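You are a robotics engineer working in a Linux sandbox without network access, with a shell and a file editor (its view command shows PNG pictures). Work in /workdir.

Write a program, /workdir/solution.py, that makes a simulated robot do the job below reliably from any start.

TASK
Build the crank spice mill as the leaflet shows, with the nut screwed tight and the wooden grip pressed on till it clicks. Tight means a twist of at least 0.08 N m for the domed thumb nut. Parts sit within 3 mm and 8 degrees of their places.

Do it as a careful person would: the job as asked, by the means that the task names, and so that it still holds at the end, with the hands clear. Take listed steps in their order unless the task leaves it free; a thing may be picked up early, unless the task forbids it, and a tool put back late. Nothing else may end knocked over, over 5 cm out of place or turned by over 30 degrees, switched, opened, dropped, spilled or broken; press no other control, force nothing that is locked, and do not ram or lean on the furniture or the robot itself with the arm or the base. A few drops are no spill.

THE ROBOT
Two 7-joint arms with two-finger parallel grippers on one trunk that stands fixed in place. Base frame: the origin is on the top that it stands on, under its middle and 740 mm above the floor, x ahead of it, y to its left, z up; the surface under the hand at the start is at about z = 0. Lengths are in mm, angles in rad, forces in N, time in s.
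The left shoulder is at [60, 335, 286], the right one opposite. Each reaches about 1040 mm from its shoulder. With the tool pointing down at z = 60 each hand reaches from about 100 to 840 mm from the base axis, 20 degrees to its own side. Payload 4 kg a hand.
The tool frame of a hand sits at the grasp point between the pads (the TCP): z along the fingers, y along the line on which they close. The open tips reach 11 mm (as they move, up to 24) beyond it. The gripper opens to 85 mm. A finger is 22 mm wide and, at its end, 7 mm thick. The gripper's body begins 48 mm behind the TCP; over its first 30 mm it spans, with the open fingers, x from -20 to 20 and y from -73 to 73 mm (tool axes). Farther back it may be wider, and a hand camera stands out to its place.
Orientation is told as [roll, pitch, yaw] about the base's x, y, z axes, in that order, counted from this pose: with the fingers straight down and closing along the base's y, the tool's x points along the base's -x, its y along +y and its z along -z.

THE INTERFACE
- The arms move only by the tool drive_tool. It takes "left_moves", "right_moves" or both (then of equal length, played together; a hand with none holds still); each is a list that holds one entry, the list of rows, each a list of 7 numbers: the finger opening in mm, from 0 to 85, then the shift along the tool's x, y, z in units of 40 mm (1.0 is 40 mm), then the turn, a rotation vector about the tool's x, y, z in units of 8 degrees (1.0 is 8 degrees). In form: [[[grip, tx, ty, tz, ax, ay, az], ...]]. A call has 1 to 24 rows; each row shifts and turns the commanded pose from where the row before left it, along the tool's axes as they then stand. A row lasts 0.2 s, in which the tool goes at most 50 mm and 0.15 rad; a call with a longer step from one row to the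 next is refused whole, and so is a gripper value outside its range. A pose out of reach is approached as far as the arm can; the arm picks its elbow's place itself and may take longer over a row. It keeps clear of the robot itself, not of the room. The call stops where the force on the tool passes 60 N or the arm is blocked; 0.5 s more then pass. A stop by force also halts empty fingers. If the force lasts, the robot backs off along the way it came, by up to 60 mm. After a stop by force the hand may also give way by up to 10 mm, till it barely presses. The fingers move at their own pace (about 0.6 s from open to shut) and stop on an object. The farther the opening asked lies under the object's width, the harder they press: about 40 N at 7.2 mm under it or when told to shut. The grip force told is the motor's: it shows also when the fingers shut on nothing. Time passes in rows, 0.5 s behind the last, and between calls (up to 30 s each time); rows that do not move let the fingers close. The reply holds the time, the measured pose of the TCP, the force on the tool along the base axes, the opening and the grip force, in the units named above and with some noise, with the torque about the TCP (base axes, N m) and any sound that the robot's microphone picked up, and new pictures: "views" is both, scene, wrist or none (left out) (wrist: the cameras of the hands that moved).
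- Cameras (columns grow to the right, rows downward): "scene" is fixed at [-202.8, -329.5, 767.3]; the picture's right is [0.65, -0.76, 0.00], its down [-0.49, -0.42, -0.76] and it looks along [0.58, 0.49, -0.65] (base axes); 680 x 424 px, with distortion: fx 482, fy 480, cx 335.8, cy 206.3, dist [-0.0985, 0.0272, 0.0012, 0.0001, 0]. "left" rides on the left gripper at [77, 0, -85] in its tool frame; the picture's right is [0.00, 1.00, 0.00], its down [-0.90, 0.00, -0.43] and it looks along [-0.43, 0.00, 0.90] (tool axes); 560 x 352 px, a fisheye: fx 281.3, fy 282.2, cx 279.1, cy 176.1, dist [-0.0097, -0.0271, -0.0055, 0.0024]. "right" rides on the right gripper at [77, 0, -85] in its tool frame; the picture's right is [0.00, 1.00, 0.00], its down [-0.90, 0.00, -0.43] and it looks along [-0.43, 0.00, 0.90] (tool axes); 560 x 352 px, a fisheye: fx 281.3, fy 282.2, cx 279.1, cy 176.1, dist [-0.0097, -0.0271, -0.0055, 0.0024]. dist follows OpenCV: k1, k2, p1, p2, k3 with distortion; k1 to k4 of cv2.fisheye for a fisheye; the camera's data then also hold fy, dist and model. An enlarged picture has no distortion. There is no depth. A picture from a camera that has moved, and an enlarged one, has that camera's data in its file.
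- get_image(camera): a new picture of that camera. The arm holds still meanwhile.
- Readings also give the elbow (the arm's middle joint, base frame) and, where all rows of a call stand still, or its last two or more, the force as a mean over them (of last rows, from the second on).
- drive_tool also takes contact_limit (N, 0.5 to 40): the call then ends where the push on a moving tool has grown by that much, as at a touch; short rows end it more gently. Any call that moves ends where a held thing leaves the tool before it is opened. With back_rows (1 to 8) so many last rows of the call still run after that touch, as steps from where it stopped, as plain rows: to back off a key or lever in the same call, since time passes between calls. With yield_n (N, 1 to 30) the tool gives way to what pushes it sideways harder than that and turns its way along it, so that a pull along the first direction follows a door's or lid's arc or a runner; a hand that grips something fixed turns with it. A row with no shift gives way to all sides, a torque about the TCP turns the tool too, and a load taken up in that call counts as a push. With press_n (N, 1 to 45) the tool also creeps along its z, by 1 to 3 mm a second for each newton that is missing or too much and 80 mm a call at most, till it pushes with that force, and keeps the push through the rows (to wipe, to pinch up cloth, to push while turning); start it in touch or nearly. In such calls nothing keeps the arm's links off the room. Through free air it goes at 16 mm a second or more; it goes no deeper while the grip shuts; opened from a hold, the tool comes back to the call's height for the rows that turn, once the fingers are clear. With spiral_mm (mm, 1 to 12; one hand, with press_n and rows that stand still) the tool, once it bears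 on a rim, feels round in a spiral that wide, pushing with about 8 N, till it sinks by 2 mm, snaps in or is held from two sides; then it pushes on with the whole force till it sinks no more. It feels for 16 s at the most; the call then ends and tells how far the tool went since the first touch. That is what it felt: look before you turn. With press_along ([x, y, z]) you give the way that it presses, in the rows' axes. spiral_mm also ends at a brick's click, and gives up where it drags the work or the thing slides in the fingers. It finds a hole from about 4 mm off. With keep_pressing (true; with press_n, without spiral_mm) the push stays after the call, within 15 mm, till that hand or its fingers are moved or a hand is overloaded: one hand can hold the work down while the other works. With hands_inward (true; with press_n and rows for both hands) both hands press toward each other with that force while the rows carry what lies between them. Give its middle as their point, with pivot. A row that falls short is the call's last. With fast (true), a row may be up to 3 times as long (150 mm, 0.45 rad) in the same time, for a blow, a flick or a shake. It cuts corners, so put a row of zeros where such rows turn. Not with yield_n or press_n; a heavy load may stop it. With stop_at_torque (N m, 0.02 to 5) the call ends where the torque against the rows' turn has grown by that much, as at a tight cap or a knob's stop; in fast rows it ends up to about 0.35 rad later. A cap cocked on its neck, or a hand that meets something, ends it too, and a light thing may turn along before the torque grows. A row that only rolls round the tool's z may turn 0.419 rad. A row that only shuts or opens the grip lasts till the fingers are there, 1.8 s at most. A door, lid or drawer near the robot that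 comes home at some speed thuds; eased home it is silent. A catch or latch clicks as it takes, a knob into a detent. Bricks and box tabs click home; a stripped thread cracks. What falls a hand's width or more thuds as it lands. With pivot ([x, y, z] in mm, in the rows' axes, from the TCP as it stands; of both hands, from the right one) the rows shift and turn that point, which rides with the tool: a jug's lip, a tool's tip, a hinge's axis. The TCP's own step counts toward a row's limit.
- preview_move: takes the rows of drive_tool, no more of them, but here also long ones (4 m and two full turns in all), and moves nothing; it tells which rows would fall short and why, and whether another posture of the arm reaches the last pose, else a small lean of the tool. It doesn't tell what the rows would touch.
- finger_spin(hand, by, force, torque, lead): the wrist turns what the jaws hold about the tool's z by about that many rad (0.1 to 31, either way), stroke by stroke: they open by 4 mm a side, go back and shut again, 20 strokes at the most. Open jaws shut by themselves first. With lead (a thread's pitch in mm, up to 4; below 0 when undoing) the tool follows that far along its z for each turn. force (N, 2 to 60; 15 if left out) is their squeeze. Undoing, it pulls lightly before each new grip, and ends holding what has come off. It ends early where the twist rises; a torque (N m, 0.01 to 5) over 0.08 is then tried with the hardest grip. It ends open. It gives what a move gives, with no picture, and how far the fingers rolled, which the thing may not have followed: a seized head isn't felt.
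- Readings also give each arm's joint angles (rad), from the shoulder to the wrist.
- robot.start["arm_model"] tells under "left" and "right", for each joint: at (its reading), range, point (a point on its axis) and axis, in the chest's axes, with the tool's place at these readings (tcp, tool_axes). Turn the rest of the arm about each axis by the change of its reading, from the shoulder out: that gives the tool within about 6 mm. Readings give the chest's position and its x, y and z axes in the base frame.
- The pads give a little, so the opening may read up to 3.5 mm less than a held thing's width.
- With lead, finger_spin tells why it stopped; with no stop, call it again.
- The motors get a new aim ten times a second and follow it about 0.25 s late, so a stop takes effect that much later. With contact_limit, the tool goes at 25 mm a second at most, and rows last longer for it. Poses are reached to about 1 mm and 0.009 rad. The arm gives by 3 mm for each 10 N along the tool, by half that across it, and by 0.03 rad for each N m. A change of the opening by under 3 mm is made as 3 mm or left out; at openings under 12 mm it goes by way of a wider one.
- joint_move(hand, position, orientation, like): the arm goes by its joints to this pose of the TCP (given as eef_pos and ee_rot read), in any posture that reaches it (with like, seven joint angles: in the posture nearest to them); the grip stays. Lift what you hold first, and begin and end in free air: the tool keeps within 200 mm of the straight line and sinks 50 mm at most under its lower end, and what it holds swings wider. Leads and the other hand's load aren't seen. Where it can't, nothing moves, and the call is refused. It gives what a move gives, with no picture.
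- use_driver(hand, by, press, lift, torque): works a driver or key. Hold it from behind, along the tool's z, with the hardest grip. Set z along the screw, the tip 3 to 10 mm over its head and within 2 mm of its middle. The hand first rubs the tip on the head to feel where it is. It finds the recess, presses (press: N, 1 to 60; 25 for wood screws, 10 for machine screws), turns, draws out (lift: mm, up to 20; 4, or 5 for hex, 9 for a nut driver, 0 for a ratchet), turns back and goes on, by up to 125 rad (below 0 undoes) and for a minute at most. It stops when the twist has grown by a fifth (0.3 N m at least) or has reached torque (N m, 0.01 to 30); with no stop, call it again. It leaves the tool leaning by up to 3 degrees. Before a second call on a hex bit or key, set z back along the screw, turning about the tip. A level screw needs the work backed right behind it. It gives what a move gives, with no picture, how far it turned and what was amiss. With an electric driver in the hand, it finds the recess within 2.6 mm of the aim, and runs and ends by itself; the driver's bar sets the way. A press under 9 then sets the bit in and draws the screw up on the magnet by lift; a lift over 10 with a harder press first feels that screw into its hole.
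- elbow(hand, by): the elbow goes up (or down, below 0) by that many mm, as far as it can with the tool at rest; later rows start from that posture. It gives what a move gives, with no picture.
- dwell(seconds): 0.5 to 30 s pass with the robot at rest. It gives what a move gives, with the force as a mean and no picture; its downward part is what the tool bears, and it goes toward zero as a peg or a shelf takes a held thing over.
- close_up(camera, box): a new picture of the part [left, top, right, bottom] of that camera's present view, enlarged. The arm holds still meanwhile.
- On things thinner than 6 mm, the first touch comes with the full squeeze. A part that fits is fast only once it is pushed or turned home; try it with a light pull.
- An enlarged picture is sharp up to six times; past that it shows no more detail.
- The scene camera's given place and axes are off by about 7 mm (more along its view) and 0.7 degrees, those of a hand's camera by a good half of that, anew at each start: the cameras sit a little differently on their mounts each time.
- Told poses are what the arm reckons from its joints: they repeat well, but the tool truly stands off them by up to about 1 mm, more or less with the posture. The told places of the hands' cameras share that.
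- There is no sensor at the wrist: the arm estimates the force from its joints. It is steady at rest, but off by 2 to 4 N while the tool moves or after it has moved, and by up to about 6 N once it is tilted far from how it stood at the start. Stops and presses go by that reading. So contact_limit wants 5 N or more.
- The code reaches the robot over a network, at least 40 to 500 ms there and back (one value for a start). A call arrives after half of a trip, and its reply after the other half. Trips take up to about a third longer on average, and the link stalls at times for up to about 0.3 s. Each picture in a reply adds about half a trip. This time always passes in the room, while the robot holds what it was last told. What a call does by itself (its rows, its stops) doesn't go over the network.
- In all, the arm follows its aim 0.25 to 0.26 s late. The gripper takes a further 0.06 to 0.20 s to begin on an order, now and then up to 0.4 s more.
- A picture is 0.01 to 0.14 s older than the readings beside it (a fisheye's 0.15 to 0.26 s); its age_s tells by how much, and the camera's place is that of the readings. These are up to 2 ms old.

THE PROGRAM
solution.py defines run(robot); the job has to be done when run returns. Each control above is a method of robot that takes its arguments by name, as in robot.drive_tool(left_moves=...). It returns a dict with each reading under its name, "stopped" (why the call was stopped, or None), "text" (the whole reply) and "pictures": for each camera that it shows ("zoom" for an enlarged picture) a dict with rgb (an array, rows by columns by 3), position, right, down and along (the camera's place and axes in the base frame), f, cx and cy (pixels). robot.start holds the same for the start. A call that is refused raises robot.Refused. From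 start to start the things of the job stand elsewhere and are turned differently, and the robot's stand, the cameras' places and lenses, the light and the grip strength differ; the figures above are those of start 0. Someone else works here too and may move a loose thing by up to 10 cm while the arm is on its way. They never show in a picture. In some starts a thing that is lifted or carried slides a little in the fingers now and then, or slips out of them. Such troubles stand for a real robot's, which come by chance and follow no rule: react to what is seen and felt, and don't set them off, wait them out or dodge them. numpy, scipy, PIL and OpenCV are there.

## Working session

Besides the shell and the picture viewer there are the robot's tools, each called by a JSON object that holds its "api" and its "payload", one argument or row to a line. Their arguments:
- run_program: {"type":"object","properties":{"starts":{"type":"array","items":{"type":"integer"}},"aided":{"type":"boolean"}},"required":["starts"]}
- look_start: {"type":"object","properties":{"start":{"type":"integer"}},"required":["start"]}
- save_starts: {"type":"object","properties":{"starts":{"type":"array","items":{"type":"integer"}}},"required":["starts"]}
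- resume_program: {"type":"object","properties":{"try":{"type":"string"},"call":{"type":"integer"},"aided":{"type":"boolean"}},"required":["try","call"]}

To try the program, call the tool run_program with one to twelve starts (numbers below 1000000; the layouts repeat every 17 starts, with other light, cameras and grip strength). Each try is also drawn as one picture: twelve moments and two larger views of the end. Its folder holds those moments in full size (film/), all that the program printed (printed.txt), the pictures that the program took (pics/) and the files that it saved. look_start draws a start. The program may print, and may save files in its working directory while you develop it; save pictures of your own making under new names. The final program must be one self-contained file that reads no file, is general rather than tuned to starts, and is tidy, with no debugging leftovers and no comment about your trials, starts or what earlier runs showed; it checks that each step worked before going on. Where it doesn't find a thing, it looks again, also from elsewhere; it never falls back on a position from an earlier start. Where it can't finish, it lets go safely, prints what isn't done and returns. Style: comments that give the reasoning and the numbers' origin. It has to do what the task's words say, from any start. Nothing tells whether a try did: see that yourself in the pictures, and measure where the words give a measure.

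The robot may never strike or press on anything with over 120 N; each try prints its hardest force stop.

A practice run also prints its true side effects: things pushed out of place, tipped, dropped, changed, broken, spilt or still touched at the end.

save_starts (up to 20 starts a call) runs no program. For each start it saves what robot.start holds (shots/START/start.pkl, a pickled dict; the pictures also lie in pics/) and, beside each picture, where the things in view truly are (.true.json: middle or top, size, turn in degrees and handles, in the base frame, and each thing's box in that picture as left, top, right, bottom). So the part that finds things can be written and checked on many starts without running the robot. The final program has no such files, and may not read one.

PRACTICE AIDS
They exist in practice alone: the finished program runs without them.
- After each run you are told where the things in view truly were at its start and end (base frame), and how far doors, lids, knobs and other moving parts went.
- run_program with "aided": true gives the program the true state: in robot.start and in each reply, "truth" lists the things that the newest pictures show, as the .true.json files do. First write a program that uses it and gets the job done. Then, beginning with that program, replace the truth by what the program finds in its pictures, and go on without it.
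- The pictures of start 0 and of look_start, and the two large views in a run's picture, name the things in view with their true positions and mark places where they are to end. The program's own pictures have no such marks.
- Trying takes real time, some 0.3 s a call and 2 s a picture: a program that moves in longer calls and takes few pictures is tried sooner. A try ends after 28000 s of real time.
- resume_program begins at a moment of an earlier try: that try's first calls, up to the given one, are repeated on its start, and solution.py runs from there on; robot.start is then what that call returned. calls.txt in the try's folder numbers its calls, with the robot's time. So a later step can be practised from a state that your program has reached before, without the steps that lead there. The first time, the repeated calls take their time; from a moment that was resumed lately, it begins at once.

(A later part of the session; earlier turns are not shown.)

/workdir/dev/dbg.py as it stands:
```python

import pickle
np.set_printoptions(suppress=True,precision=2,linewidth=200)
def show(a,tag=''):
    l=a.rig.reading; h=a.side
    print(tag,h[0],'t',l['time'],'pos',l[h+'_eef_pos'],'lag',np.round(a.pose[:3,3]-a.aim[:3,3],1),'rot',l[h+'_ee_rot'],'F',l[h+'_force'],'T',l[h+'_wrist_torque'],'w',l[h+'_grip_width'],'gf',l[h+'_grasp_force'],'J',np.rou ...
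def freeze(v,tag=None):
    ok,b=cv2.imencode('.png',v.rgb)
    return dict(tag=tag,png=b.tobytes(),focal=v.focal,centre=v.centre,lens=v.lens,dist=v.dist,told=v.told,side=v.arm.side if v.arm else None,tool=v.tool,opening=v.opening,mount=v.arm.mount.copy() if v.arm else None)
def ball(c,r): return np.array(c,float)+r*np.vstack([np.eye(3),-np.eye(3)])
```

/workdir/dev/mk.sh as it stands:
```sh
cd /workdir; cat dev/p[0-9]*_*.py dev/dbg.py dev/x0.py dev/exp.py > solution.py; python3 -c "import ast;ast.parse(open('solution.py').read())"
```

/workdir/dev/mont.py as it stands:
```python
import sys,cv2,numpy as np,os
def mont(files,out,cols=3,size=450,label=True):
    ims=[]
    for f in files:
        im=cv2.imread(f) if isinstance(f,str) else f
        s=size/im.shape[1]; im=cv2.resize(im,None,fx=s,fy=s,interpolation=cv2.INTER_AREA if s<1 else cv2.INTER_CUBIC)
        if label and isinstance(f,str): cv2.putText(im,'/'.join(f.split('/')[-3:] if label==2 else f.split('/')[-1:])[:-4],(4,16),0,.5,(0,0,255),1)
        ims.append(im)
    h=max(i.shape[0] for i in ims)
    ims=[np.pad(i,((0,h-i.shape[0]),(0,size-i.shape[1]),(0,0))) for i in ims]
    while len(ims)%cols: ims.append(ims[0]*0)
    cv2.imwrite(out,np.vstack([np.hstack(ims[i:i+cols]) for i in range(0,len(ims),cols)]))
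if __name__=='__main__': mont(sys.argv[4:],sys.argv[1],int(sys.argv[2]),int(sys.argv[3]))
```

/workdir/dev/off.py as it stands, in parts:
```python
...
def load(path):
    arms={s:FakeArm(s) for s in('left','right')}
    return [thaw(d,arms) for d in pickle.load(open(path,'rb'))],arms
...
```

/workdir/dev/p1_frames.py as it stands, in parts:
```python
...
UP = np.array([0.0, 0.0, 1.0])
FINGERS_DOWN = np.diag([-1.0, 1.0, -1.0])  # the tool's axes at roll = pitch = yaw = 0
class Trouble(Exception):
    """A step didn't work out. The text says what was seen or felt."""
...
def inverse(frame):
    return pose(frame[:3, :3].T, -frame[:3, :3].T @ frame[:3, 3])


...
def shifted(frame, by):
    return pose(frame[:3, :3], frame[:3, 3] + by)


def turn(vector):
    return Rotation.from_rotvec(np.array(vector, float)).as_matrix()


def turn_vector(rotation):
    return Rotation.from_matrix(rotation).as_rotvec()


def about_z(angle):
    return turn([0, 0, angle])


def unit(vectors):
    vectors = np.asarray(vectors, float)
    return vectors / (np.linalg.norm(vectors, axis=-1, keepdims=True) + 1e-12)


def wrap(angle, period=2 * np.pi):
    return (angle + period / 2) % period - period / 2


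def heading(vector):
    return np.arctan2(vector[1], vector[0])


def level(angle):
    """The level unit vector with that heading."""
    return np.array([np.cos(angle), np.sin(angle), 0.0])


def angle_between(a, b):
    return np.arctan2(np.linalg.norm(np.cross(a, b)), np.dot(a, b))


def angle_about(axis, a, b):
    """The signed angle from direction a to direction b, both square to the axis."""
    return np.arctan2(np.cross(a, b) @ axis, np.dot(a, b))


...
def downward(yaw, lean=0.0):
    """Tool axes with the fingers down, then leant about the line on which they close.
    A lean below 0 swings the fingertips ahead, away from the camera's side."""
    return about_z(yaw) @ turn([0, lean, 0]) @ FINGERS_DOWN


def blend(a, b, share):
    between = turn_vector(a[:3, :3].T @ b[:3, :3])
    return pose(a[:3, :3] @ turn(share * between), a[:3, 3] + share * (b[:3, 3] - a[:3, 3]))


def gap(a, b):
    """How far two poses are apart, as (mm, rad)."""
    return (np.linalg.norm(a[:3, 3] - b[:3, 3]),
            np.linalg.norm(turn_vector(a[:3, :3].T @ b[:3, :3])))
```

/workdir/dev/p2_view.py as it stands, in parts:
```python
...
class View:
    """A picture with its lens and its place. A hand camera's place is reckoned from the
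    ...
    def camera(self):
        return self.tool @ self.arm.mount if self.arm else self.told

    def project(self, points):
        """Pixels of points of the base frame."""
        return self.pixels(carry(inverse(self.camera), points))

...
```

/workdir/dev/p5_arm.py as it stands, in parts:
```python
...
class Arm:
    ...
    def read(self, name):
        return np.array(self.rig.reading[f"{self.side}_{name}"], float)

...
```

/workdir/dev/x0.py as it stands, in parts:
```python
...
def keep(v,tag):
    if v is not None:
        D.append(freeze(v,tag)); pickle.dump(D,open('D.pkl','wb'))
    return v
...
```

View /tmp/a.png

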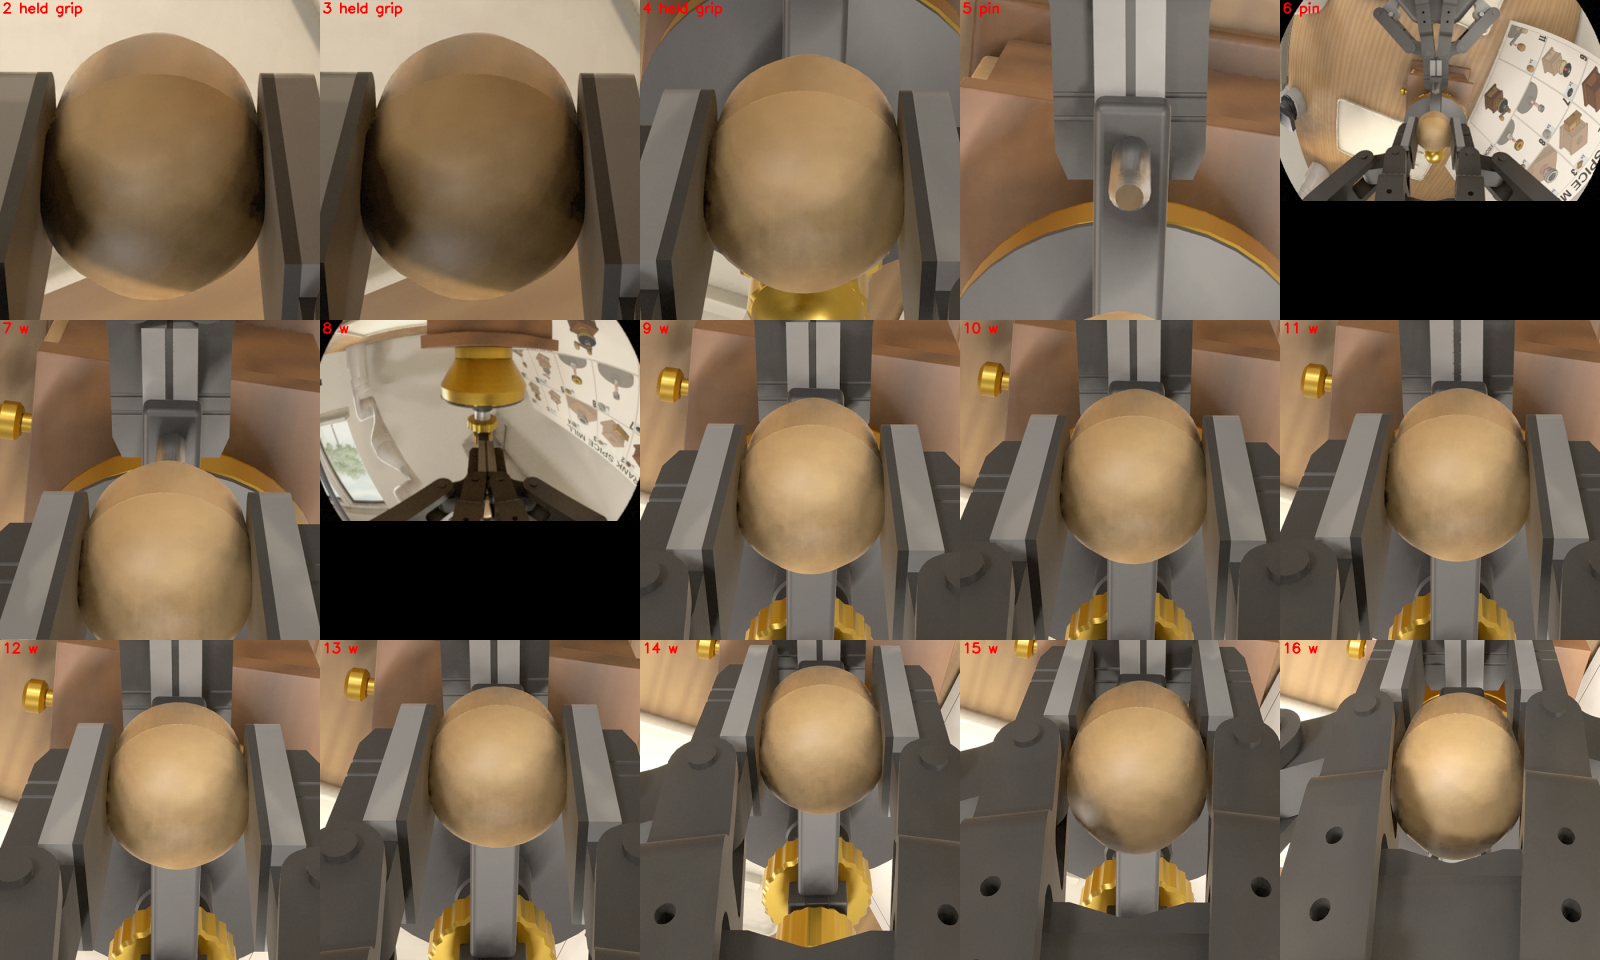

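```bash
cd /workdir; cat > dev/layouts.py <<'E'
import json,glob,numpy as np,cv2,pickle
def truths(s):
    T={}
    for f in glob.glob(f'/workdir/shots/{s}/pics/*.true.json'):
        for t in json.load(open(f))['things']: T[t['name']]=t
    return T
if __name__=='__main__':
    ims=[]
    for s in range(17):
        T=truths(s); k=.3; im=np.full((230,400,3),255,np.uint8)
        P=lambda x,y:(int(210-y*k),int(215-x*k))
        for y in(335,-335): cv2.circle(im,P(60,y),int(250*k),(200,200,255),1); cv2.circle(im,P(60,y),4,(0,0,255),-1)
        cv2.circle(im,P(0,0),5,(0,0,0),-1)
        for n,t in T.items():
            c=t['centre']; a=np.radians(t['yaw']); R=np.array([[np.cos(a),-np.sin(a)],[np.sin(a),np.cos(a)]])
            q=np.array([[1,1],[1,-1],[-1,-1],[-1,1]])*np.array(t['size'][:2])/2@R.T+c[:2]
            col={'crank arm':(0,0,255),'crank grip':(0,140,255),'ring burr':(255,0,0),'mill body':(0,60,120)}.get(n,(90,90,90))
            cv2.polylines(im,[np.array([P(*p) for p in q])],True,col,1)
            if n in('mill body','grounds drawer'): cv2.line(im,P(*c[:2]),P(*(c[:2]+R@[0,-80])),(0,160,0),1)
            if n=='crank arm': cv2.circle(im,P(*(c[:2]+R@[39,0])),2,col,-1)
        cv2.putText(im,str(s),(4,16),0,.6,(0,0,0),1); cv2.rectangle(im,(0,0),(399,229),(0,0,0),1); ims.append(im)
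        print(s,len(T),'leaflet',T['leaflet']['centre'],T['leaflet']['yaw'],'body',T['mill body']['centre'][:2],T['mill body']['yaw'],'tilts',{n:t['tilt'] for n,t in T.items() if t['tilt']>2 and n!='leaflet'},'crank',T.get('crank arm',{}).get('foot_top_z'))
    ims+=[np.full_like(ims[0],255)]*3
    cv2.imwrite('/tmp/a.png',np.vstack([np.hstack(ims[i:i+4]) for i in range(0,20,4)]))
E
python3 dev/layouts.py; cat dev/ba.py
```

```text
0 14 leaflet [624.0, 164.0, 133.0] -90.0 body [433.0, 171.0] -81.0 tilts {'crank arm': 23} crank [-1.0, 45.0]
1 14 leaflet [640.0, -129.0, 133.0] -88.0 body [353.0, -101.0] 40.0 tilts {'crank arm': 6} crank [4.0, 37.0]
2 14 leaflet [642.0, -111.0, 133.0] -91.0 body [370.0, -104.0] -83.0 tilts {} crank [0.0, 24.0]
3 14 leaflet [636.0, -110.0, 133.0] -90.0 body [440.0, -131.0] -73.0 tilts {} crank [13.0, 37.0]
4 14 leaflet [636.0, 90.0, 133.0] -90.0 body [319.0, 72.0] 83.0 tilts {} crank [4.0, 28.0]
5 14 leaflet [534.0, 210.0, 793.0] -90.0 body [291.0, 194.0] -159.0 tilts {'crank arm': 46} crank [-2.0, 30.0]
6 14 leaflet [646.0, -122.0, 133.0] -91.0 body [407.0, -102.0] -171.0 tilts {} crank [12.0, 36.0]
7 14 leaflet [645.0, 96.0, 133.0] -89.0 body [397.0, 95.0] -125.0 tilts {'crank arm': 20} crank [3.0, 38.0]
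8 14 leaflet [644.0, 204.0, 133.0] -90.0 body [345.0, 169.0] 67.0 tilts {} crank [12.0, 36.0]
9 14 leaflet [636.0, -110.0, 133.0] -90.0 body [376.0, -83.0] -9.0 tilts {'crank arm': 12} crank [0.0, 44.0]
10 14 leaflet [632.0, -129.0, 133.0] -92.0 body [411.0, -142.0] 25.0 tilts {} crank [11.0, 37.0]
11 14 leaflet [586.0, 40.0, 133.0] -90.0 body [371.0, 91.0] 79.0 tilts {} crank [0.0, 24.0]
12 14 leaflet [590.0, 204.0, 133.0] -90.0 body [330.0, 255.0] 19.0 tilts {} crank [0.0, 24.0]
13 14 leaflet [643.0, -147.0, 133.0] -90.0 body [371.0, -116.0] -132.0 tilts {} crank [0.0, 24.0]
14 14 leaflet [636.0, -110.0, 133.0] -90.0 body [365.0, -110.0] -91.0 tilts {} crank [12.0, 36.0]
15 14 leaflet [647.0, 110.0, 133.0] -90.0 body [318.0, 90.0] -180.0 tilts {} crank [14.0, 38.0]
16 14 leaflet [595.0, -131.0, 133.0] -90.0 body [314.0, -89.0] 131.0 tilts {} crank [13.0, 37.0]
"""joint refinement of sizes, poses and mounts (development only)"""
def raw(pieces,eye,sp): return np.vstack([p.edges(eye,sp) for p in pieces])
def ba(items,arms,widths=(1,.6,.4,.25,.2,.15),slack=.35,cal=True,hyp=0.,verbose=True,psig=2.):
    # items: dict(name,make(params)->(solids,hollows),params dict,fixed set,frame,free,views,grain)
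    idx={}; sig=[]
    def var(k,s):
        if k not in idx: idx[k]=len(sig); sig.append(s)
        return idx[k]
    for s in arms:
        for j in range(6): var((s,j),(10 if j<3 else .02) if cal else 1e-6)
    key=lambda v:(v.side,tuple(np.round(v.tool[:3,3])))
    for it in items:
        for j in it['free']: var((it['name'],j),20 if j<3 else 1)
        for p in it['params']:
            if p not in it.get('fixed',()): var((it['name'],p),psig)
        for v in it['views']:
            for j in range(3): var((key(v),j),slack)
            if hyp and not hasattr(v,'done'): v.tool=blend(v.tool,v.told@inverse(NOMINAL_MOUNT),hyp); v.done=1
    n=len(sig); sig=np.array(sig,float); tot=np.zeros(n); isslack=np.array([isinstance(k[0],tuple) for k in idx])
    for w in widths:
        sets=[]
        for it in items:
            so,ho=it['make'](**it['params']); sh=Shape(so,ho,spacing=it.get('sp',1.97)); it['shape']=sh; F=it['frame']
            pert={p:sum(it['make'](**dict(it['params'],**{p:it['params'][p]+1e-4})),[]) for p in it['params'] if (it['name'],p) in idx}
            for v in it['views']:
                eye=carry(inverse(F),v.camera[:3,3]); E=raw(so+ho,eye,sh.spacing)
                P,Dd=visible_edges(sh,F,v,it.get('others',()))
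                if len(P)<6: continue
                L=carry(inverse(F),P); k=np.argmin(((L[:,None]-E[None,:,:3])**2).sum(-1),1)
                ww=max(w,it.get('grain',.15)); e=Edges(v,P,Dd,3.5*ww+1.5); J=np.zeros((len(P),n))
                G=np.hstack([e.rate,np.cross(P-F[:3,3],e.rate)])
                for j in it['free']: J[:,idx[(it['name'],j)]]=G[:,j]
                for p,pc in pert.items():
                    E2=raw(pc,eye,sh.spacing)
                    if E2.shape==E.shape: J[:,idx[(it['name'],p)]]=np.clip((((E2-E)[k,:3]/1e-4)@F[:3,:3].T*e.rate).sum(1),-2,2)
                C=v.camera; G=-np.hstack([e.rate@C[:3,:3],np.cross(P-C[:3,3],e.rate)@C[:3,:3]])
                for j in range(6): J[:,idx[(v.side,j)]]=G[:,j]
                for j in range(3): J[:,idx[(key(v),j)]]=e.rate[:,j]
                nz=np.flatnonzero(abs(J).sum(0)); sets.append((e,J[:,nz],nz,ww,it))
        x=np.where(isslack,tot,0); base=np.where(isslack,0,tot)
        for _ in range(8):
            N=np.diag(1/sig**2); b=-(base+x)/sig**2
            for it in items: it['sh']=[]
            for e,J,nz,ww,it in sets:
                g,wt=e.match(J@x[nz],ww); it['sh'].append(wt.mean()); wt=wt/(4*np.maximum(ww,.7/e.scale)**2)
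                N[np.ix_(nz,nz)]+=J.T@(J*wt[:,None]); b[nz]+=J.T@(g*wt)
            x=x+np.linalg.solve(N,b)
        tot=base+x
        for s in arms:
            d=np.array([x[idx[(s,j)]] for j in range(6)]); arms[s].mount=arms[s].mount@pose(turn(d[3:]),d[:3])
        for it in items:
            d=np.zeros(6)
            for j in it['free']: d[j]=x[idx[(it['name'],j)]]
            it['frame']=pose(turn(d[3:])@it['frame'][:3,:3],it['frame'][:3,3]+d[:3])
            for p in it['params']:
                if (it['name'],p) in idx: it['params'][p]+=x[idx[(it['name'],p)]]
    sd=np.sqrt(np.diag(np.linalg.inv(N)))
    for s in arms:
        d=inverse(NOMINAL_MOUNT)@arms[s].mount
        sl=np.array([tot[i] for k,i in idx.items() if isinstance(k[0],tuple) and k[0][0]==s])
        print(s,d[:3,3],turn_vector(d[:3,:3])*1000,'sd',np.array([sd[idx[(s,j)]] for j in range(6)])*[1,1,1,1e3,1e3,1e3],'slack rms',np.sqrt((sl.reshape(-1,3)**2).mean(0)) if len(sl) else None)
    if verbose:
      for it in items:
        print(it['name'],it['frame'][:3,3],np.degrees(Rotation.from_matrix(it['frame'][:3,:3]).as_euler('xyz')),'share',np.round(np.mean(it['sh']),2),' '.join(f'{p}={v:.2f}'+('?' if (it['name'],p) in idx and sd[idx[(it['name'],p)]]>.4 else '') for p,v in it['params'].items()))
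```

View /tmp/a.png

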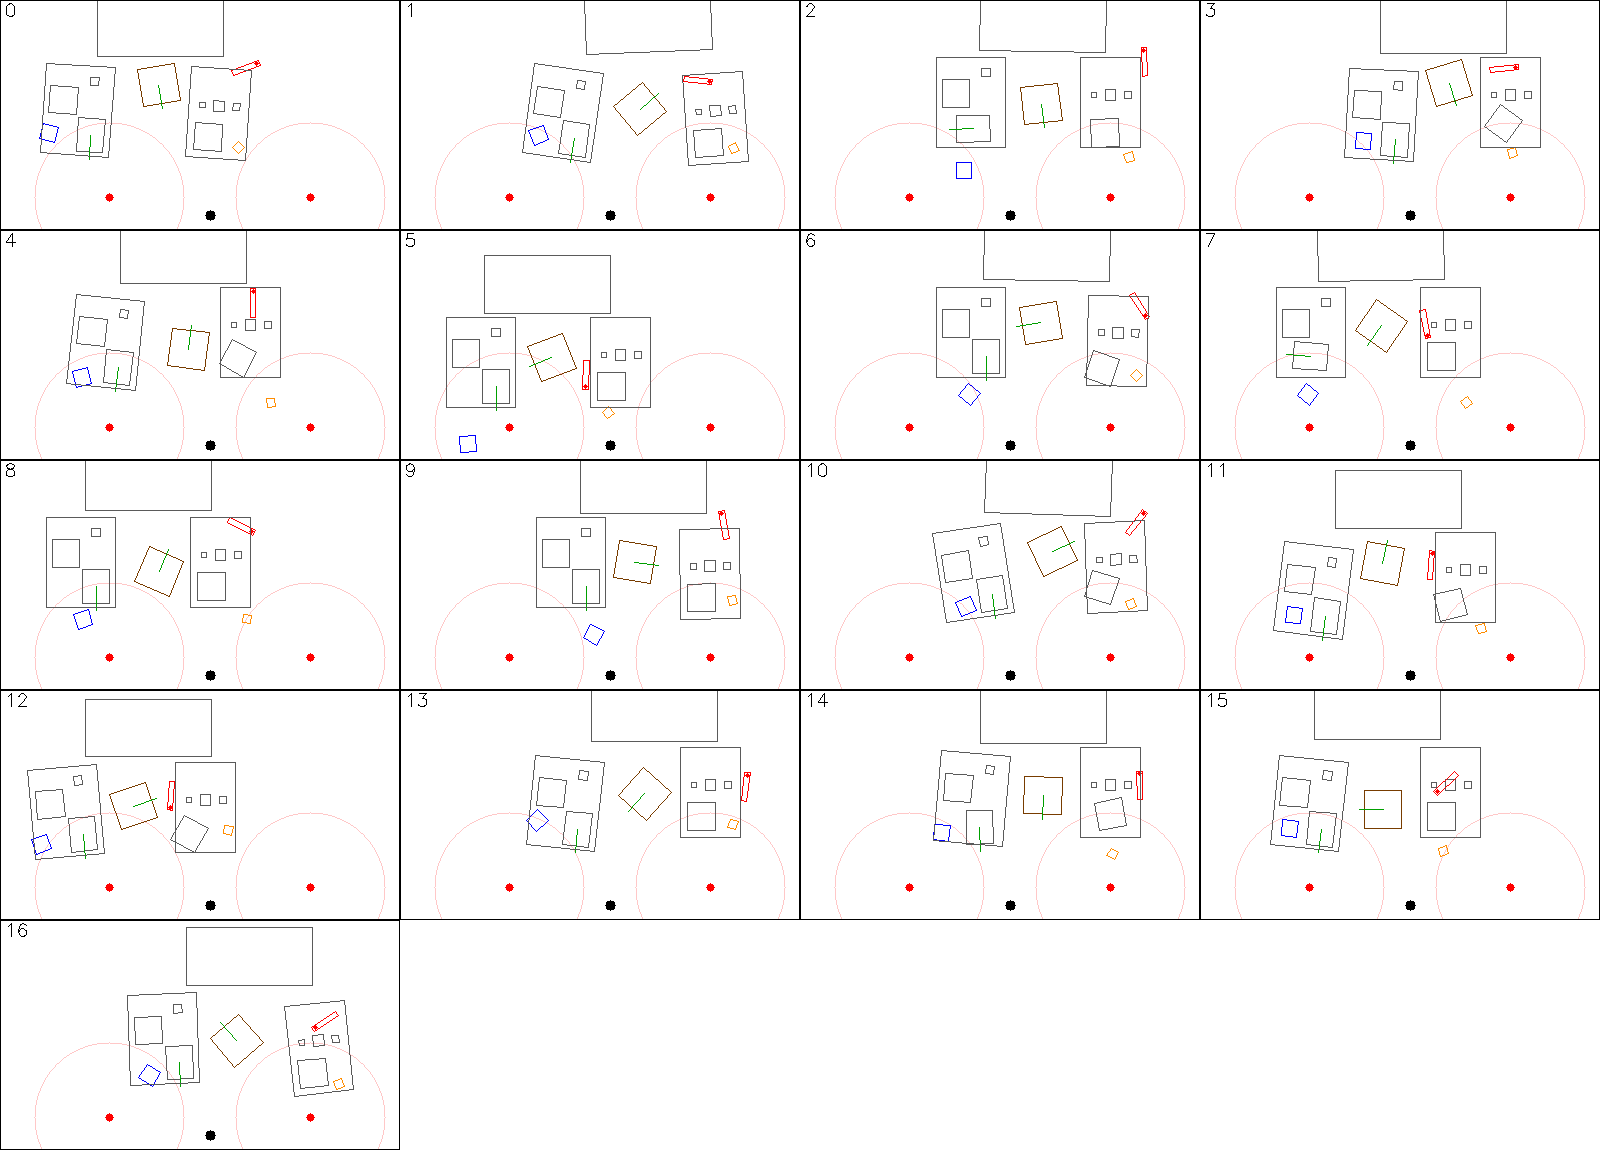

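View /workdir/start0/pics/000_scene.png

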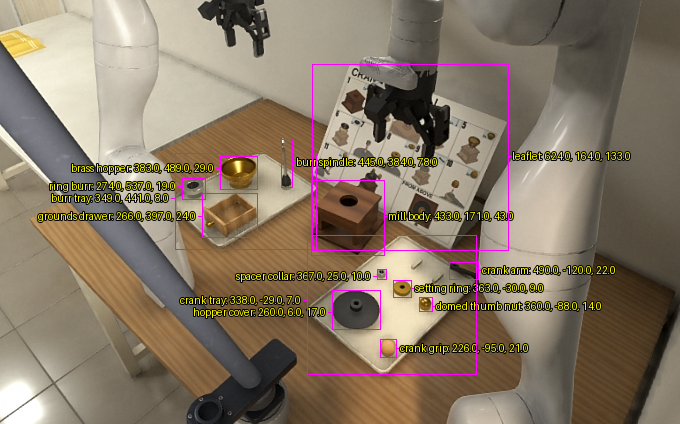

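```bash
cd /workdir; cat > /tmp/s.py <<'E'
exec(open('/workdir/dev/off.py').read())
ims=[]
for s in range(17):
    st=pickle.load(open(f'/workdir/shots/{s}/start.pkl','rb'))
    print(s,st['left_eef_pos'],st['left_ee_rot'],np.round(st['left_joint angles'],1),'|',st['right_eef_pos'],st['right_ee_rot'],np.round(st['right_joint angles'],1), np.round(st['pictures']['scene']['position']))
    ims.append(cv2.resize(st['pictures']['scene']['rgb'][:,:,::-1],(400,250),interpolation=cv2.INTER_AREA))
ims+=[np.zeros_like(ims[0])]*3
cv2.imwrite('/tmp/a.png',np.vstack([np.hstack(ims[i:i+4]) for i in range(0,20,4)]))
print(st['arm_model']['right']); print(st.keys())
E
python3 /tmp/s.py
```

```text
0 [437.8, 479.2, 355.2] [0.0, 0.0, 0.0] [ 0.   0.2  0.5  1.5 -0.1  1.5 -2.6] | [375.8, 15.6, 328.7] [0.0, 0.0, 0.0] [0.8 0.4 0.  1.3 0.  1.4 2.3] [-203. -330.  767.]
1 [459.5, 11.8, 380.1] [0.0, 0.0, 0.0] [ 0.5  0.5 -0.4  1.   0.2  1.7  2.3] | [373.5, -267.8, 346.9] [0.002, 0.0, 0.002] [ 2.1 -0.5  1.3  1.7  0.5  1.6  2.3] [-134.  382.  781.]
2 [459.3, -24.6, 380.1] [0.0, 0.0, 0.0] [ 0.7  0.6  0.   0.9 -0.   1.7  2.4] | [416.4, -349.6, 295.2] [-0.003, -0.002, 0.001] [ 2.  -0.7  1.4  1.8  0.7  1.6  2.4] [  66.  -50. 1132.]
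3 [459.4, 21.0, 379.8] [0.0, 0.0, 0.0] [ 0.6  0.5 -0.2  1.   0.1  1.7  2.4] | [527.9, -433.7, 278.5] [0.0, -0.002, 0.0] [ 0.4  0.5  1.   1.4 -0.5  1.4 -2.5] [-178.  406.  710.]
4 [350.5, 298.4, 380.3] [0.0, -0.002, 0.002] [ 1.9 -0.5  1.1  1.7  0.5  1.7  2.4] | [371.7, -57.4, 327.4] [0.0, 0.0, 0.0] [ 0.6  0.3 -0.2  1.5  0.1  1.4  2.4] [-153. -303.  830.]
5 [370.9, 396.4, 376.2] [-0.002, 0.002, 0.0] [ 1.7 -0.5  1.2  1.7  0.5  1.7  2.7] | [374.8, 25.2, 249.8] [0.0, 0.002, 0.002] [ 0.8  0.4 -0.   1.5  0.   1.2  2.3] [ -29. -298.  910.]
6 [459.7, 19.8, 380.1] [0.0, 0.0, 0.002] [ 0.5  0.5 -0.4  1.   0.2  1.7  2.4] | [434.2, -388.9, 339.4] [0.0, 0.0, 0.002] [ 0.8  0.3  1.4  1.6 -0.3  1.5 -2.6] [-130.  349.  894.]
7 [441.0, 317.9, 280.4] [0.0, 0.0, 0.002] [-0.9  0.6 -1.5  1.7  0.6  1.4  2.4] | [368.3, -76.5, 368.8] [0.0, 0.0, 0.0] [ 0.5  0.2 -0.3  1.4  0.1  1.5  2.4] [-522. 1064. 1230.]
8 [457.0, 441.2, 348.4] [0.0, -0.002, 0.0] [ 0.5  0.4  1.2  1.5 -0.3  1.5 -2.5] | [376.0, 21.0, 340.8] [0.0, -0.002, 0.002] [0.8 0.4 0.  1.3 0.  1.5 2.3] [-256. -336.  740.]
9 [459.8, -10.4, 380.4] [0.0, 0.0, 0.0] [ 0.6  0.5 -0.2  0.9  0.1  1.7  2.4] | [438.1, -401.2, 358.3] [0.0, -0.002, -0.002] [ 0.6  0.2  1.1  1.5 -0.2  1.5 -2.7] [  15. -668.  887.]
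10 [459.5, -19.8, 379.5] [0.0, 0.002, 0.002] [ 0.6  0.6 -0.2  0.9  0.1  1.7  2.4] | [424.9, -420.8, 290.1] [0.0, 0.0, 0.0] [ 0.8  0.5  1.5  1.7 -0.5  1.4 -2.3] [-201.  394.  804.]
11 [433.6, 327.8, 281.6] [0.0, 0.0, 0.002] [-0.9  0.6 -1.5  1.7  0.6  1.4  2.4] | [370.2, -66.0, 379.8] [0.0, 0.0, 0.0] [ 0.5  0.2 -0.3  1.4  0.1  1.6  2.4] [-262. -394.  718.]
12 [370.9, 505.6, 354.8] [0.0, 0.0, 0.0] [-0.   0.1  0.6  1.6 -0.1  1.4 -2.5] | [375.5, 24.7, 329.8] [0.0, 0.0, -0.002] [ 0.9  0.4  0.1  1.3 -0.   1.5  2.3] [ -64. -281.  790.]
13 [455.7, 62.0, 377.3] [0.0, -0.002, -0.002] [ 0.4  0.4 -0.4  1.1  0.1  1.6  2.4] | [484.7, -486.0, 296.2] [0.0, 0.0, 0.0] [ 0.2  0.4  0.8  1.5 -0.3  1.4 -2.5] [-179.  370.  781.]
14 [459.3, -22.8, 380.2] [0.0, 0.0, 0.002] [ 0.6  0.6 -0.2  0.9  0.1  1.7  2.3] | [386.3, -382.0, 318.1] [-0.002, -0.002, 0.0] [ 1.9 -0.7  1.2  1.8  0.7  1.6  2.4] [-108.  258.  901.]
15 [456.1, 430.5, 371.9] [0.0, 0.0, 0.002] [ 0.4  0.3  0.8  1.4 -0.2  1.5 -2.7] | [374.7, -36.4, 373.2] [0.0, 0.0, 0.0] [ 0.7  0.3 -0.1  1.3  0.   1.5  2.4] [-138. -366.  756.]
16 [374.7, 29.9, 353.1] [0.0, 0.002, 0.003] [ 0.8  0.3  0.   1.4 -0.   1.5  2.4] | [450.8, -435.8, 288.9] [0.002, 0.0, 0.002] [ 0.4  0.3  1.   1.6 -0.3  1.3 -2.6] [-72. 339. 879.]
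{'at': [0.45099, 0.33912, 0.98768, 1.64969, -0.29339, 1.31161, -2.55394], 'range': [[-3.05433, 3.05433], [-2.19911, 2.19911], [-3.05433, 3.05433], [0.03491, 2.53073], [-3.05433, 3.05433], [-2.04204, 2.04204], [-3.05433, 3.05433]], 'point': [[60.0, -330.0, -128.3], [62.3, -334.8, 0.0], [128.1, -310.1, 198.4], [194.1, -274.2, 395.1], [364.9, -380.3, 339.7], [450.2, -436.9, 312.5], [450.4, -436.4, 145.1]], 'axis': [[0.0, 0.0, 1.0], [-0.4358, 0.9, 0.0], [-0.2994, -0.145, -0.943], [0.4685, 0.8387, -0.2777], [-0.805, 0.5348, 0.2569], [0.5538, 0.8327, 0.0018], [-0.0004, -0.0019, 1.0]], 'slides': [False, False, False, False, False, False, False], 'tcp': [450.5, -436.1, 3.0], 'tool_axes': [[-1.0, -0.0008, -0.0004], [-0.0008, 1.0, 0.0019], [0.0004, 0.0019, -1.0]]}
dict_keys(['stopped', 'text', 'time', 'left_eef_pos', 'left_ee_rot', 'left_force', 'left_wrist_torque', 'left_grip_width', 'left_grasp_force', 'left_joint angles', 'left_elbow', 'right_eef_pos', 'right_ee_rot', 'right_force', 'right_wrist_torque', 'right_grip_width', 'right_grasp_force', 'right_joint angles', 'right_elbow', 'chest position', 'chest axes', 'pictures', 'arm_model'])
```

View /tmp/a.png

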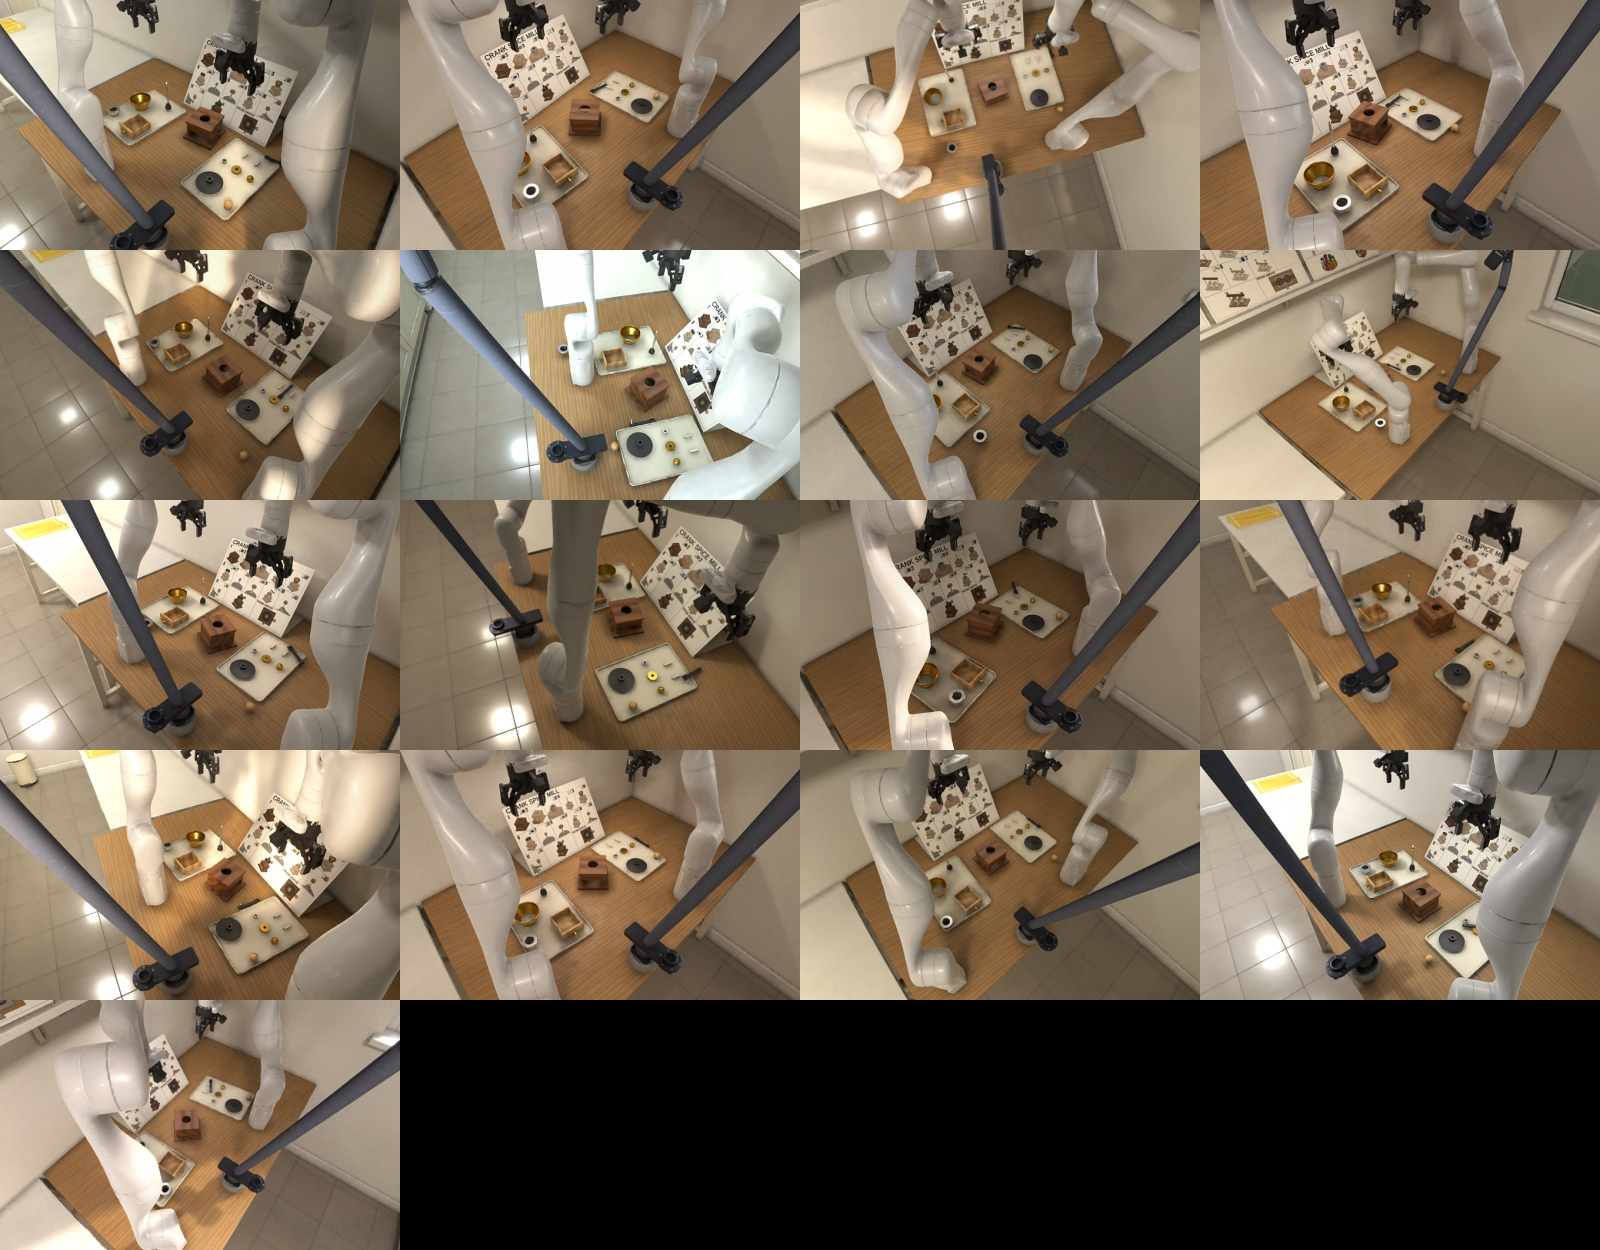

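```bash
cd /workdir; mkdir -p dev/old; cp dev/p*_*.py dev/x0.py dev/old/; python3 - <<'E'
import json,glob
for s in range(17):
    L=set()
    for f in glob.glob(f'/workdir/shots/{s}/pics/*.true.json'):
        for t in json.load(open(f))['things']:
            if 'leaflet' in t['name']: L.add(str((t['centre'],t['size'],t['yaw'],t['tilt'])))
    if len(L)>1 or s==0: print(s,L)
E
cat > dev/p5_arm.py <<'E'
# ======================================================================================
# Arms
# ======================================================================================

ROW_MM, ROW_RAD = 40.0, np.radians(8)  # the units of a row of drive_tool
MOST_ROWS = 24
UPPER_ARM, FOREARM, HAND = 421.0, 314.0, 310.0  # between the joints' points in arm_model
NOMINAL_MOUNT = pose(np.array([[0, -0.9024, -0.431], [1, 0, 0], [0, -0.431, 0.9024]]),
                     [77, 0, -85])
WIDE_OPEN = 85.0


class Rig:
    """The robot with its latest readings."""

    def __init__(self, robot):
        self.robot = robot
        self.reading = robot.start
        self.left, self.right = Arm(self, "left"), Arm(self, "right")
        self.arms = (self.left, self.right)
        self.heard = ""  # what the microphone picked up since this was last cleared

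    def call(self, control, **arguments):
        try:
            self.reading = getattr(self.robot, control)(**arguments)
        except self.robot.Refused as refusal:
            raise Trouble(f"{control} was refused: {refusal}") from refusal
        self.heard += "".join(line for line in self.reading["text"].splitlines()
                              if line.startswith("heard"))
        return self.reading

    def other(self, arm):
        return self.right if arm is self.left else self.left


class Arm:
    """One arm, its gripper and its camera."""

    def __init__(self, rig, side):
        self.rig, self.side = rig, side
        model = rig.robot.start["arm_model"][side]
        self.shoulder = np.add(rig.reading["chest position"], [*model["point"][0][:2], 0])
        # The left arm's turning joints count the other way round.
        self.mirror = np.where(np.arange(7) % 2, 1.0, np.sign(model["axis"][0][2]))
        self.mount = NOMINAL_MOUNT.copy()  # the camera in the tool's frame
        self.aim = self.pose  # rows count from the commanded pose, so it is kept track of
        self.opening = min(WIDE_OPEN, self.width)
        self.load = None  # the name of what it holds
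        self.hold = None  # that thing's pose in the tool's frame

    def read(self, name):
        return np.array(self.rig.reading[f"{self.side}_{name}"], float)

    @property
    def pose(self):
        axes = Rotation.from_euler("xyz", self.read("ee_rot")).as_matrix() @ FINGERS_DOWN
        return pose(axes, self.read("eef_pos"))

    @property
    def width(self):
        return float(self.read("grip_width"))

    # ---------------------------------------------------------------- reach

    def posture(self, tool):
        """The joint angles for a tool pose with the elbow straight up, as the right arm
        counts them, and the distance from shoulder to wrist. The last angle, the roll, is 0
        with the camera on the side away from the shoulder."""
        fingers = tool[:3, 2]
        span = tool[:3, 3] - HAND * fingers - self.shoulder
        stretch = np.linalg.norm(span)
        at_wrist, at_shoulder = (
            np.arccos(np.clip((stretch ** 2 + a ** 2 - b ** 2) / (2 * stretch * a), -1, 1))
            for a, b in ((FOREARM, UPPER_ARM), (UPPER_ARM, FOREARM)))
        sideways = level(heading(span) + np.pi / 2)
        forearm = turn(sideways * at_wrist) @ unit(span)
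        hinge = unit(np.cross(forearm, fingers))
        hinge = hinge if hinge @ sideways >= 0 else -hinge
        return np.array([heading(span), angle_between(UP, span) - at_shoulder, 0.0,
                         at_wrist + at_shoulder, angle_about(-forearm, sideways, hinge),
                         angle_about(hinge, forearm, fingers),
                         angle_about(-fingers, -hinge, tool[:3, 1])]), stretch

    def strain(self, tool):
        """0 well inside the joints' ranges, 1 or more at their ends. The elbow's range gives
        stretches of 244 to 735 mm; the wrist bends by 2.04 and rolls by 3.05 rad."""
        joints, stretch = self.posture(tool)
        return max(0.0, (310 - stretch) / 55, (stretch - 670) / 57, (abs(joints[5]) - 1.6) / 0.4,
                   (abs(joints[6]) - 2.1) / 0.7)

    def routes(self, start, goal):
        """Lists of poses from start to goal: straight or round the shoulder, with the hand
        turning either way."""
        a, b = start[:3, 3] - self.shoulder, goal[:3, 3] - self.shoulder
        short = wrap(heading(goal[:3, 1]) - heading(start[:3, 1]))
        for spin in (short, short - np.copysign(2 * np.pi, short)):
            unspun = pose(about_z(-spin) @ goal[:3, :3], goal[:3, 3])
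            distance, angle = gap(start, unspun)
            shares = np.linspace(0, 1, int(max(distance / 30, (angle + abs(spin)) / 0.2)) + 2)[1:]
            for bow in (0.0, 0.5, 1.0):
                route = []
                for share in shares:
                    straight = blend(start, unspun, share)
                    radius = (1 - share) * np.hypot(*a[:2]) + share * np.hypot(*b[:2])
                    arc = radius * level(heading(a) + share * wrap(heading(b) - heading(a)))
                    aside = (self.shoulder + arc - straight[:3, 3]) * [1, 1, 0]
                    route.append(pose(about_z(share * spin) @ straight[:3, :3],
                                      straight[:3, 3] + bow * aside))
                yield route

    # ---------------------------------------------------------------- moves

    def rows_to(self, goals, step, turn_step):
        """Rows, and the pose after each, that lead through the goals in straight lines."""
        rows, here = [], self.aim
        for goal in goals:
            distance, angle = gap(here, goal)
            count = int(max(1, np.ceil(distance / step), np.ceil(angle / turn_step)))
            start = here
            for k in range(1, count + 1):
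                there = blend(start, goal, k / count)
                change = inverse(here) @ there
                numbers = [self.opening, *change[:3, 3] / ROW_MM,
                           *turn_vector(change[:3, :3]) / ROW_RAD]
                rows.append(([float(number) for number in numbers], there))
                here = there
        return rows

    def drive(self, *goals, step=35.0, turn_step=0.13, rest=0, **options):
        """Go through the goals; `rest` rows more let the arm come to a stand. Returns why
        the move was stopped, or None."""
        rows = self.rows_to(list(goals) + [goals[-1]] * rest, step, turn_step)
        for first in range(0, len(rows), MOST_ROWS):
            part = rows[first:first + MOST_ROWS]
            moves = {f"{self.side}_moves": [[row for row, _ in part]]}
            stopped = self.rig.call("drive_tool", **moves, **options)["stopped"]
            self.aim = part[-1][1]
            if stopped:
                self.aim = self.pose
                return stopped
        return None

    def go(self, *goals, **options):
        """A move through free air, which has to arrive."""
        self.arrived(goals[-1], self.drive(*goals, **options))

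    def arrived(self, goal, stopped):
        distance, angle = gap(self.pose, goal)
        if stopped or distance > 5 or angle > 0.04:
            self.aim = self.pose
            raise Trouble(f"the {self.side} hand fell {distance:.0f} mm and {angle:.2f} rad "
                          f"short ({stopped or 'out of reach'})")

    def settle(self, goal, within=0.25, tries=5):
        """The joints stick by up to 1 mm; the readings show that, so aim off against it."""
        for _ in range(tries):
            distance, angle = gap(self.pose, goal)
            if distance < within and angle < 0.006:
                return
            here = self.pose
            axes = blend(pose(), pose(goal[:3, :3] @ here[:3, :3].T), 0.7)[:3, :3]
            self.drive(pose(axes @ self.aim[:3, :3],
                            self.aim[:3, 3] + 0.7 * (goal[:3, 3] - here[:3, 3])), rest=1)

    def swing(self, goal):
        """Go by the joints, and arrive with the elbow straight up."""
        like = self.posture(goal)[0] * self.mirror
        angles = Rotation.from_matrix(goal[:3, :3] @ FINGERS_DOWN).as_euler("xyz")
        stopped = self.rig.call("joint_move", hand=self.side, position=goal[:3, 3].tolist(),
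                                orientation=angles.tolist(), like=like.tolist())["stopped"]
        self.aim = goal
        self.arrived(goal, stopped)

    def jaws(self, opening):
        self.opening = float(np.clip(opening, 0, WIDE_OPEN))
        self.drive(self.aim)

    # ---------------------------------------------------------------- looks

    def snap(self):
        return View(self.rig.robot.get_image(camera=self.side)["pictures"][self.side], self)

    def zoom(self, points):
        """An enlarged picture of the patch that holds these points."""
        whole = View(self.rig.robot.start["pictures"][self.side], self)
        pixels = whole.project(points)
        low, high = pixels.min(axis=0), pixels.max(axis=0)
        half = max(np.max(high - low) / 2, 32)  # a smaller patch would show no more detail
        corners = np.clip((low + high) / 2 + [[-half], [half]], 0, whole.size)
        if np.min(corners[1] - corners[0]) < 24:
            return self.snap()
        box = np.round(corners).astype(int).ravel().tolist()
        return View(self.rig.robot.close_up(camera=self.side, box=box)["pictures"]["zoom"], self)

    def looking_at(self, point, distance, yaw, slant, lean=0.0):
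        """The tool pose from which the camera sees a point from that far, along a line that
        is `slant` off the vertical."""
        axes = downward(yaw, lean)
        sight = np.sin(slant) * level(yaw) - np.cos(slant) * UP
        return pose(axes, point - distance * sight - axes @ self.mount[:3, 3])


E
cat > dev/exp.py <<'E'
def J(a): return np.round(a.read('joint angles')*a.mirror,2)
def move(a,goal,h=0):
    h=max(h,a.aim[2,3],goal[2,3]); s=shifted(a.aim,UP*(h-a.aim[2,3])); g=shifted(goal,UP*(h-goal[2,3]))
    r=min(a.routes(s,g),key=lambda r:max(a.strain(p) for p in r)+len(r)*.001)
    a.go(s,*r,goal,rest=2); j=J(a)
    if abs(j[2])>.3:
        p=a.pose; a.rig.call('elbow',hand=a.side,by=300); print('   elbow',J(a),np.round(gap(p,a.pose),3))
    print(a.side,goal[:3,3],'strain',round(max(a.strain(p) for p in r),2),j,np.round(a.posture(goal)[0],2))
def run(robot):
    rig=Rig(robot); L,R=rig.arms
    T={t['name']:t for t in robot.start['truth'] if t['centre'][2]<300}; pickle.dump(T,open('T.pkl','wb'))
    for c in('scene','left','right'): keep(View(robot.start['pictures'][c],{'left':L,'right':R}.get(c)),'start')
    c=np.array(T['mill body']['centre'])*[1,1,0]
    park={}
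    for a,y in((L,max(c[1]+380,420)),(R,min(c[1]-330,-335))):
        p=np.array([330,y,250.]); park[a]=pose(downward(heading(p-a.shoulder)+np.pi),p)
        low=pose(a.aim[:3,:3],[*a.aim[:2,3],250]); a.go(low,pose(a.aim[:3,:3],[min(low[0,3],400),low[1,3],250]))
    for a in sorted(rig.arms,key=lambda a:gap(a.aim,park[a])[0]): a.swing(park[a]); print(a.side,J(a))
    for a in rig.arms:
        side=1 if a is L else -1
        out=heading(c-a.shoulder)+np.pi
        for roll,d,sl in((0,300,.3),(1.5,290,.1),(1.5,180,.35),(0,175,.15),(-1.5,180,.35),(-1.5,340,.55)):
            g=a.looking_at(c+UP*43,d,out+roll,sl)
            if a.strain(g)>.9: print('skip',roll,d,a.strain(g)); continue
            move(a,g); keep(a.zoom(ball(c+UP*43,95)),'cal')
            if d>250: keep(a.snap(),'survey')
        for x,dy in((440,230),(200,120),(200,330),(380,400)):
            p=np.array([x,c[1]+side*dy,0]); out=heading(p-a.shoulder)+np.pi
            C=[(a.strain(g)+.3*abs(sl-.2)+.05*abs(roll)+max(0,g[0,3]-470)/50+max(0,200-np.hypot(*(g[:2,3]-a.shoulder[:2])))/50+max(0,200-np.hypot(*g[:2,3]))/50+max(0,park[R][1,3]-60-g[1,3])/50,g) for roll in np.arange(-2,2.1,.5) for sl in(0,.2,.4,.6) for g in[a.looking_at(p,335/np.cos(sl),out+roll,sl)]]
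            g=min(C,key=lambda k:k[0])[1]; move(a,g); keep(a.snap(),'survey')
        move(a,park[a]); keep(a.snap(),'survey')
E
sh dev/mk.sh
```

```text
0 {'([624.0, 164.0, 133.0], [420.0, 193.0, 265.0], -90.0, 0)'}
5 {'([534.0, 210.0, 793.0], [420.0, 193.0, 265.0], -90.0, 0)', '([542.0, 194.0, 133.0], [420.0, 193.0, 265.0], -91.0, 0)'}
```

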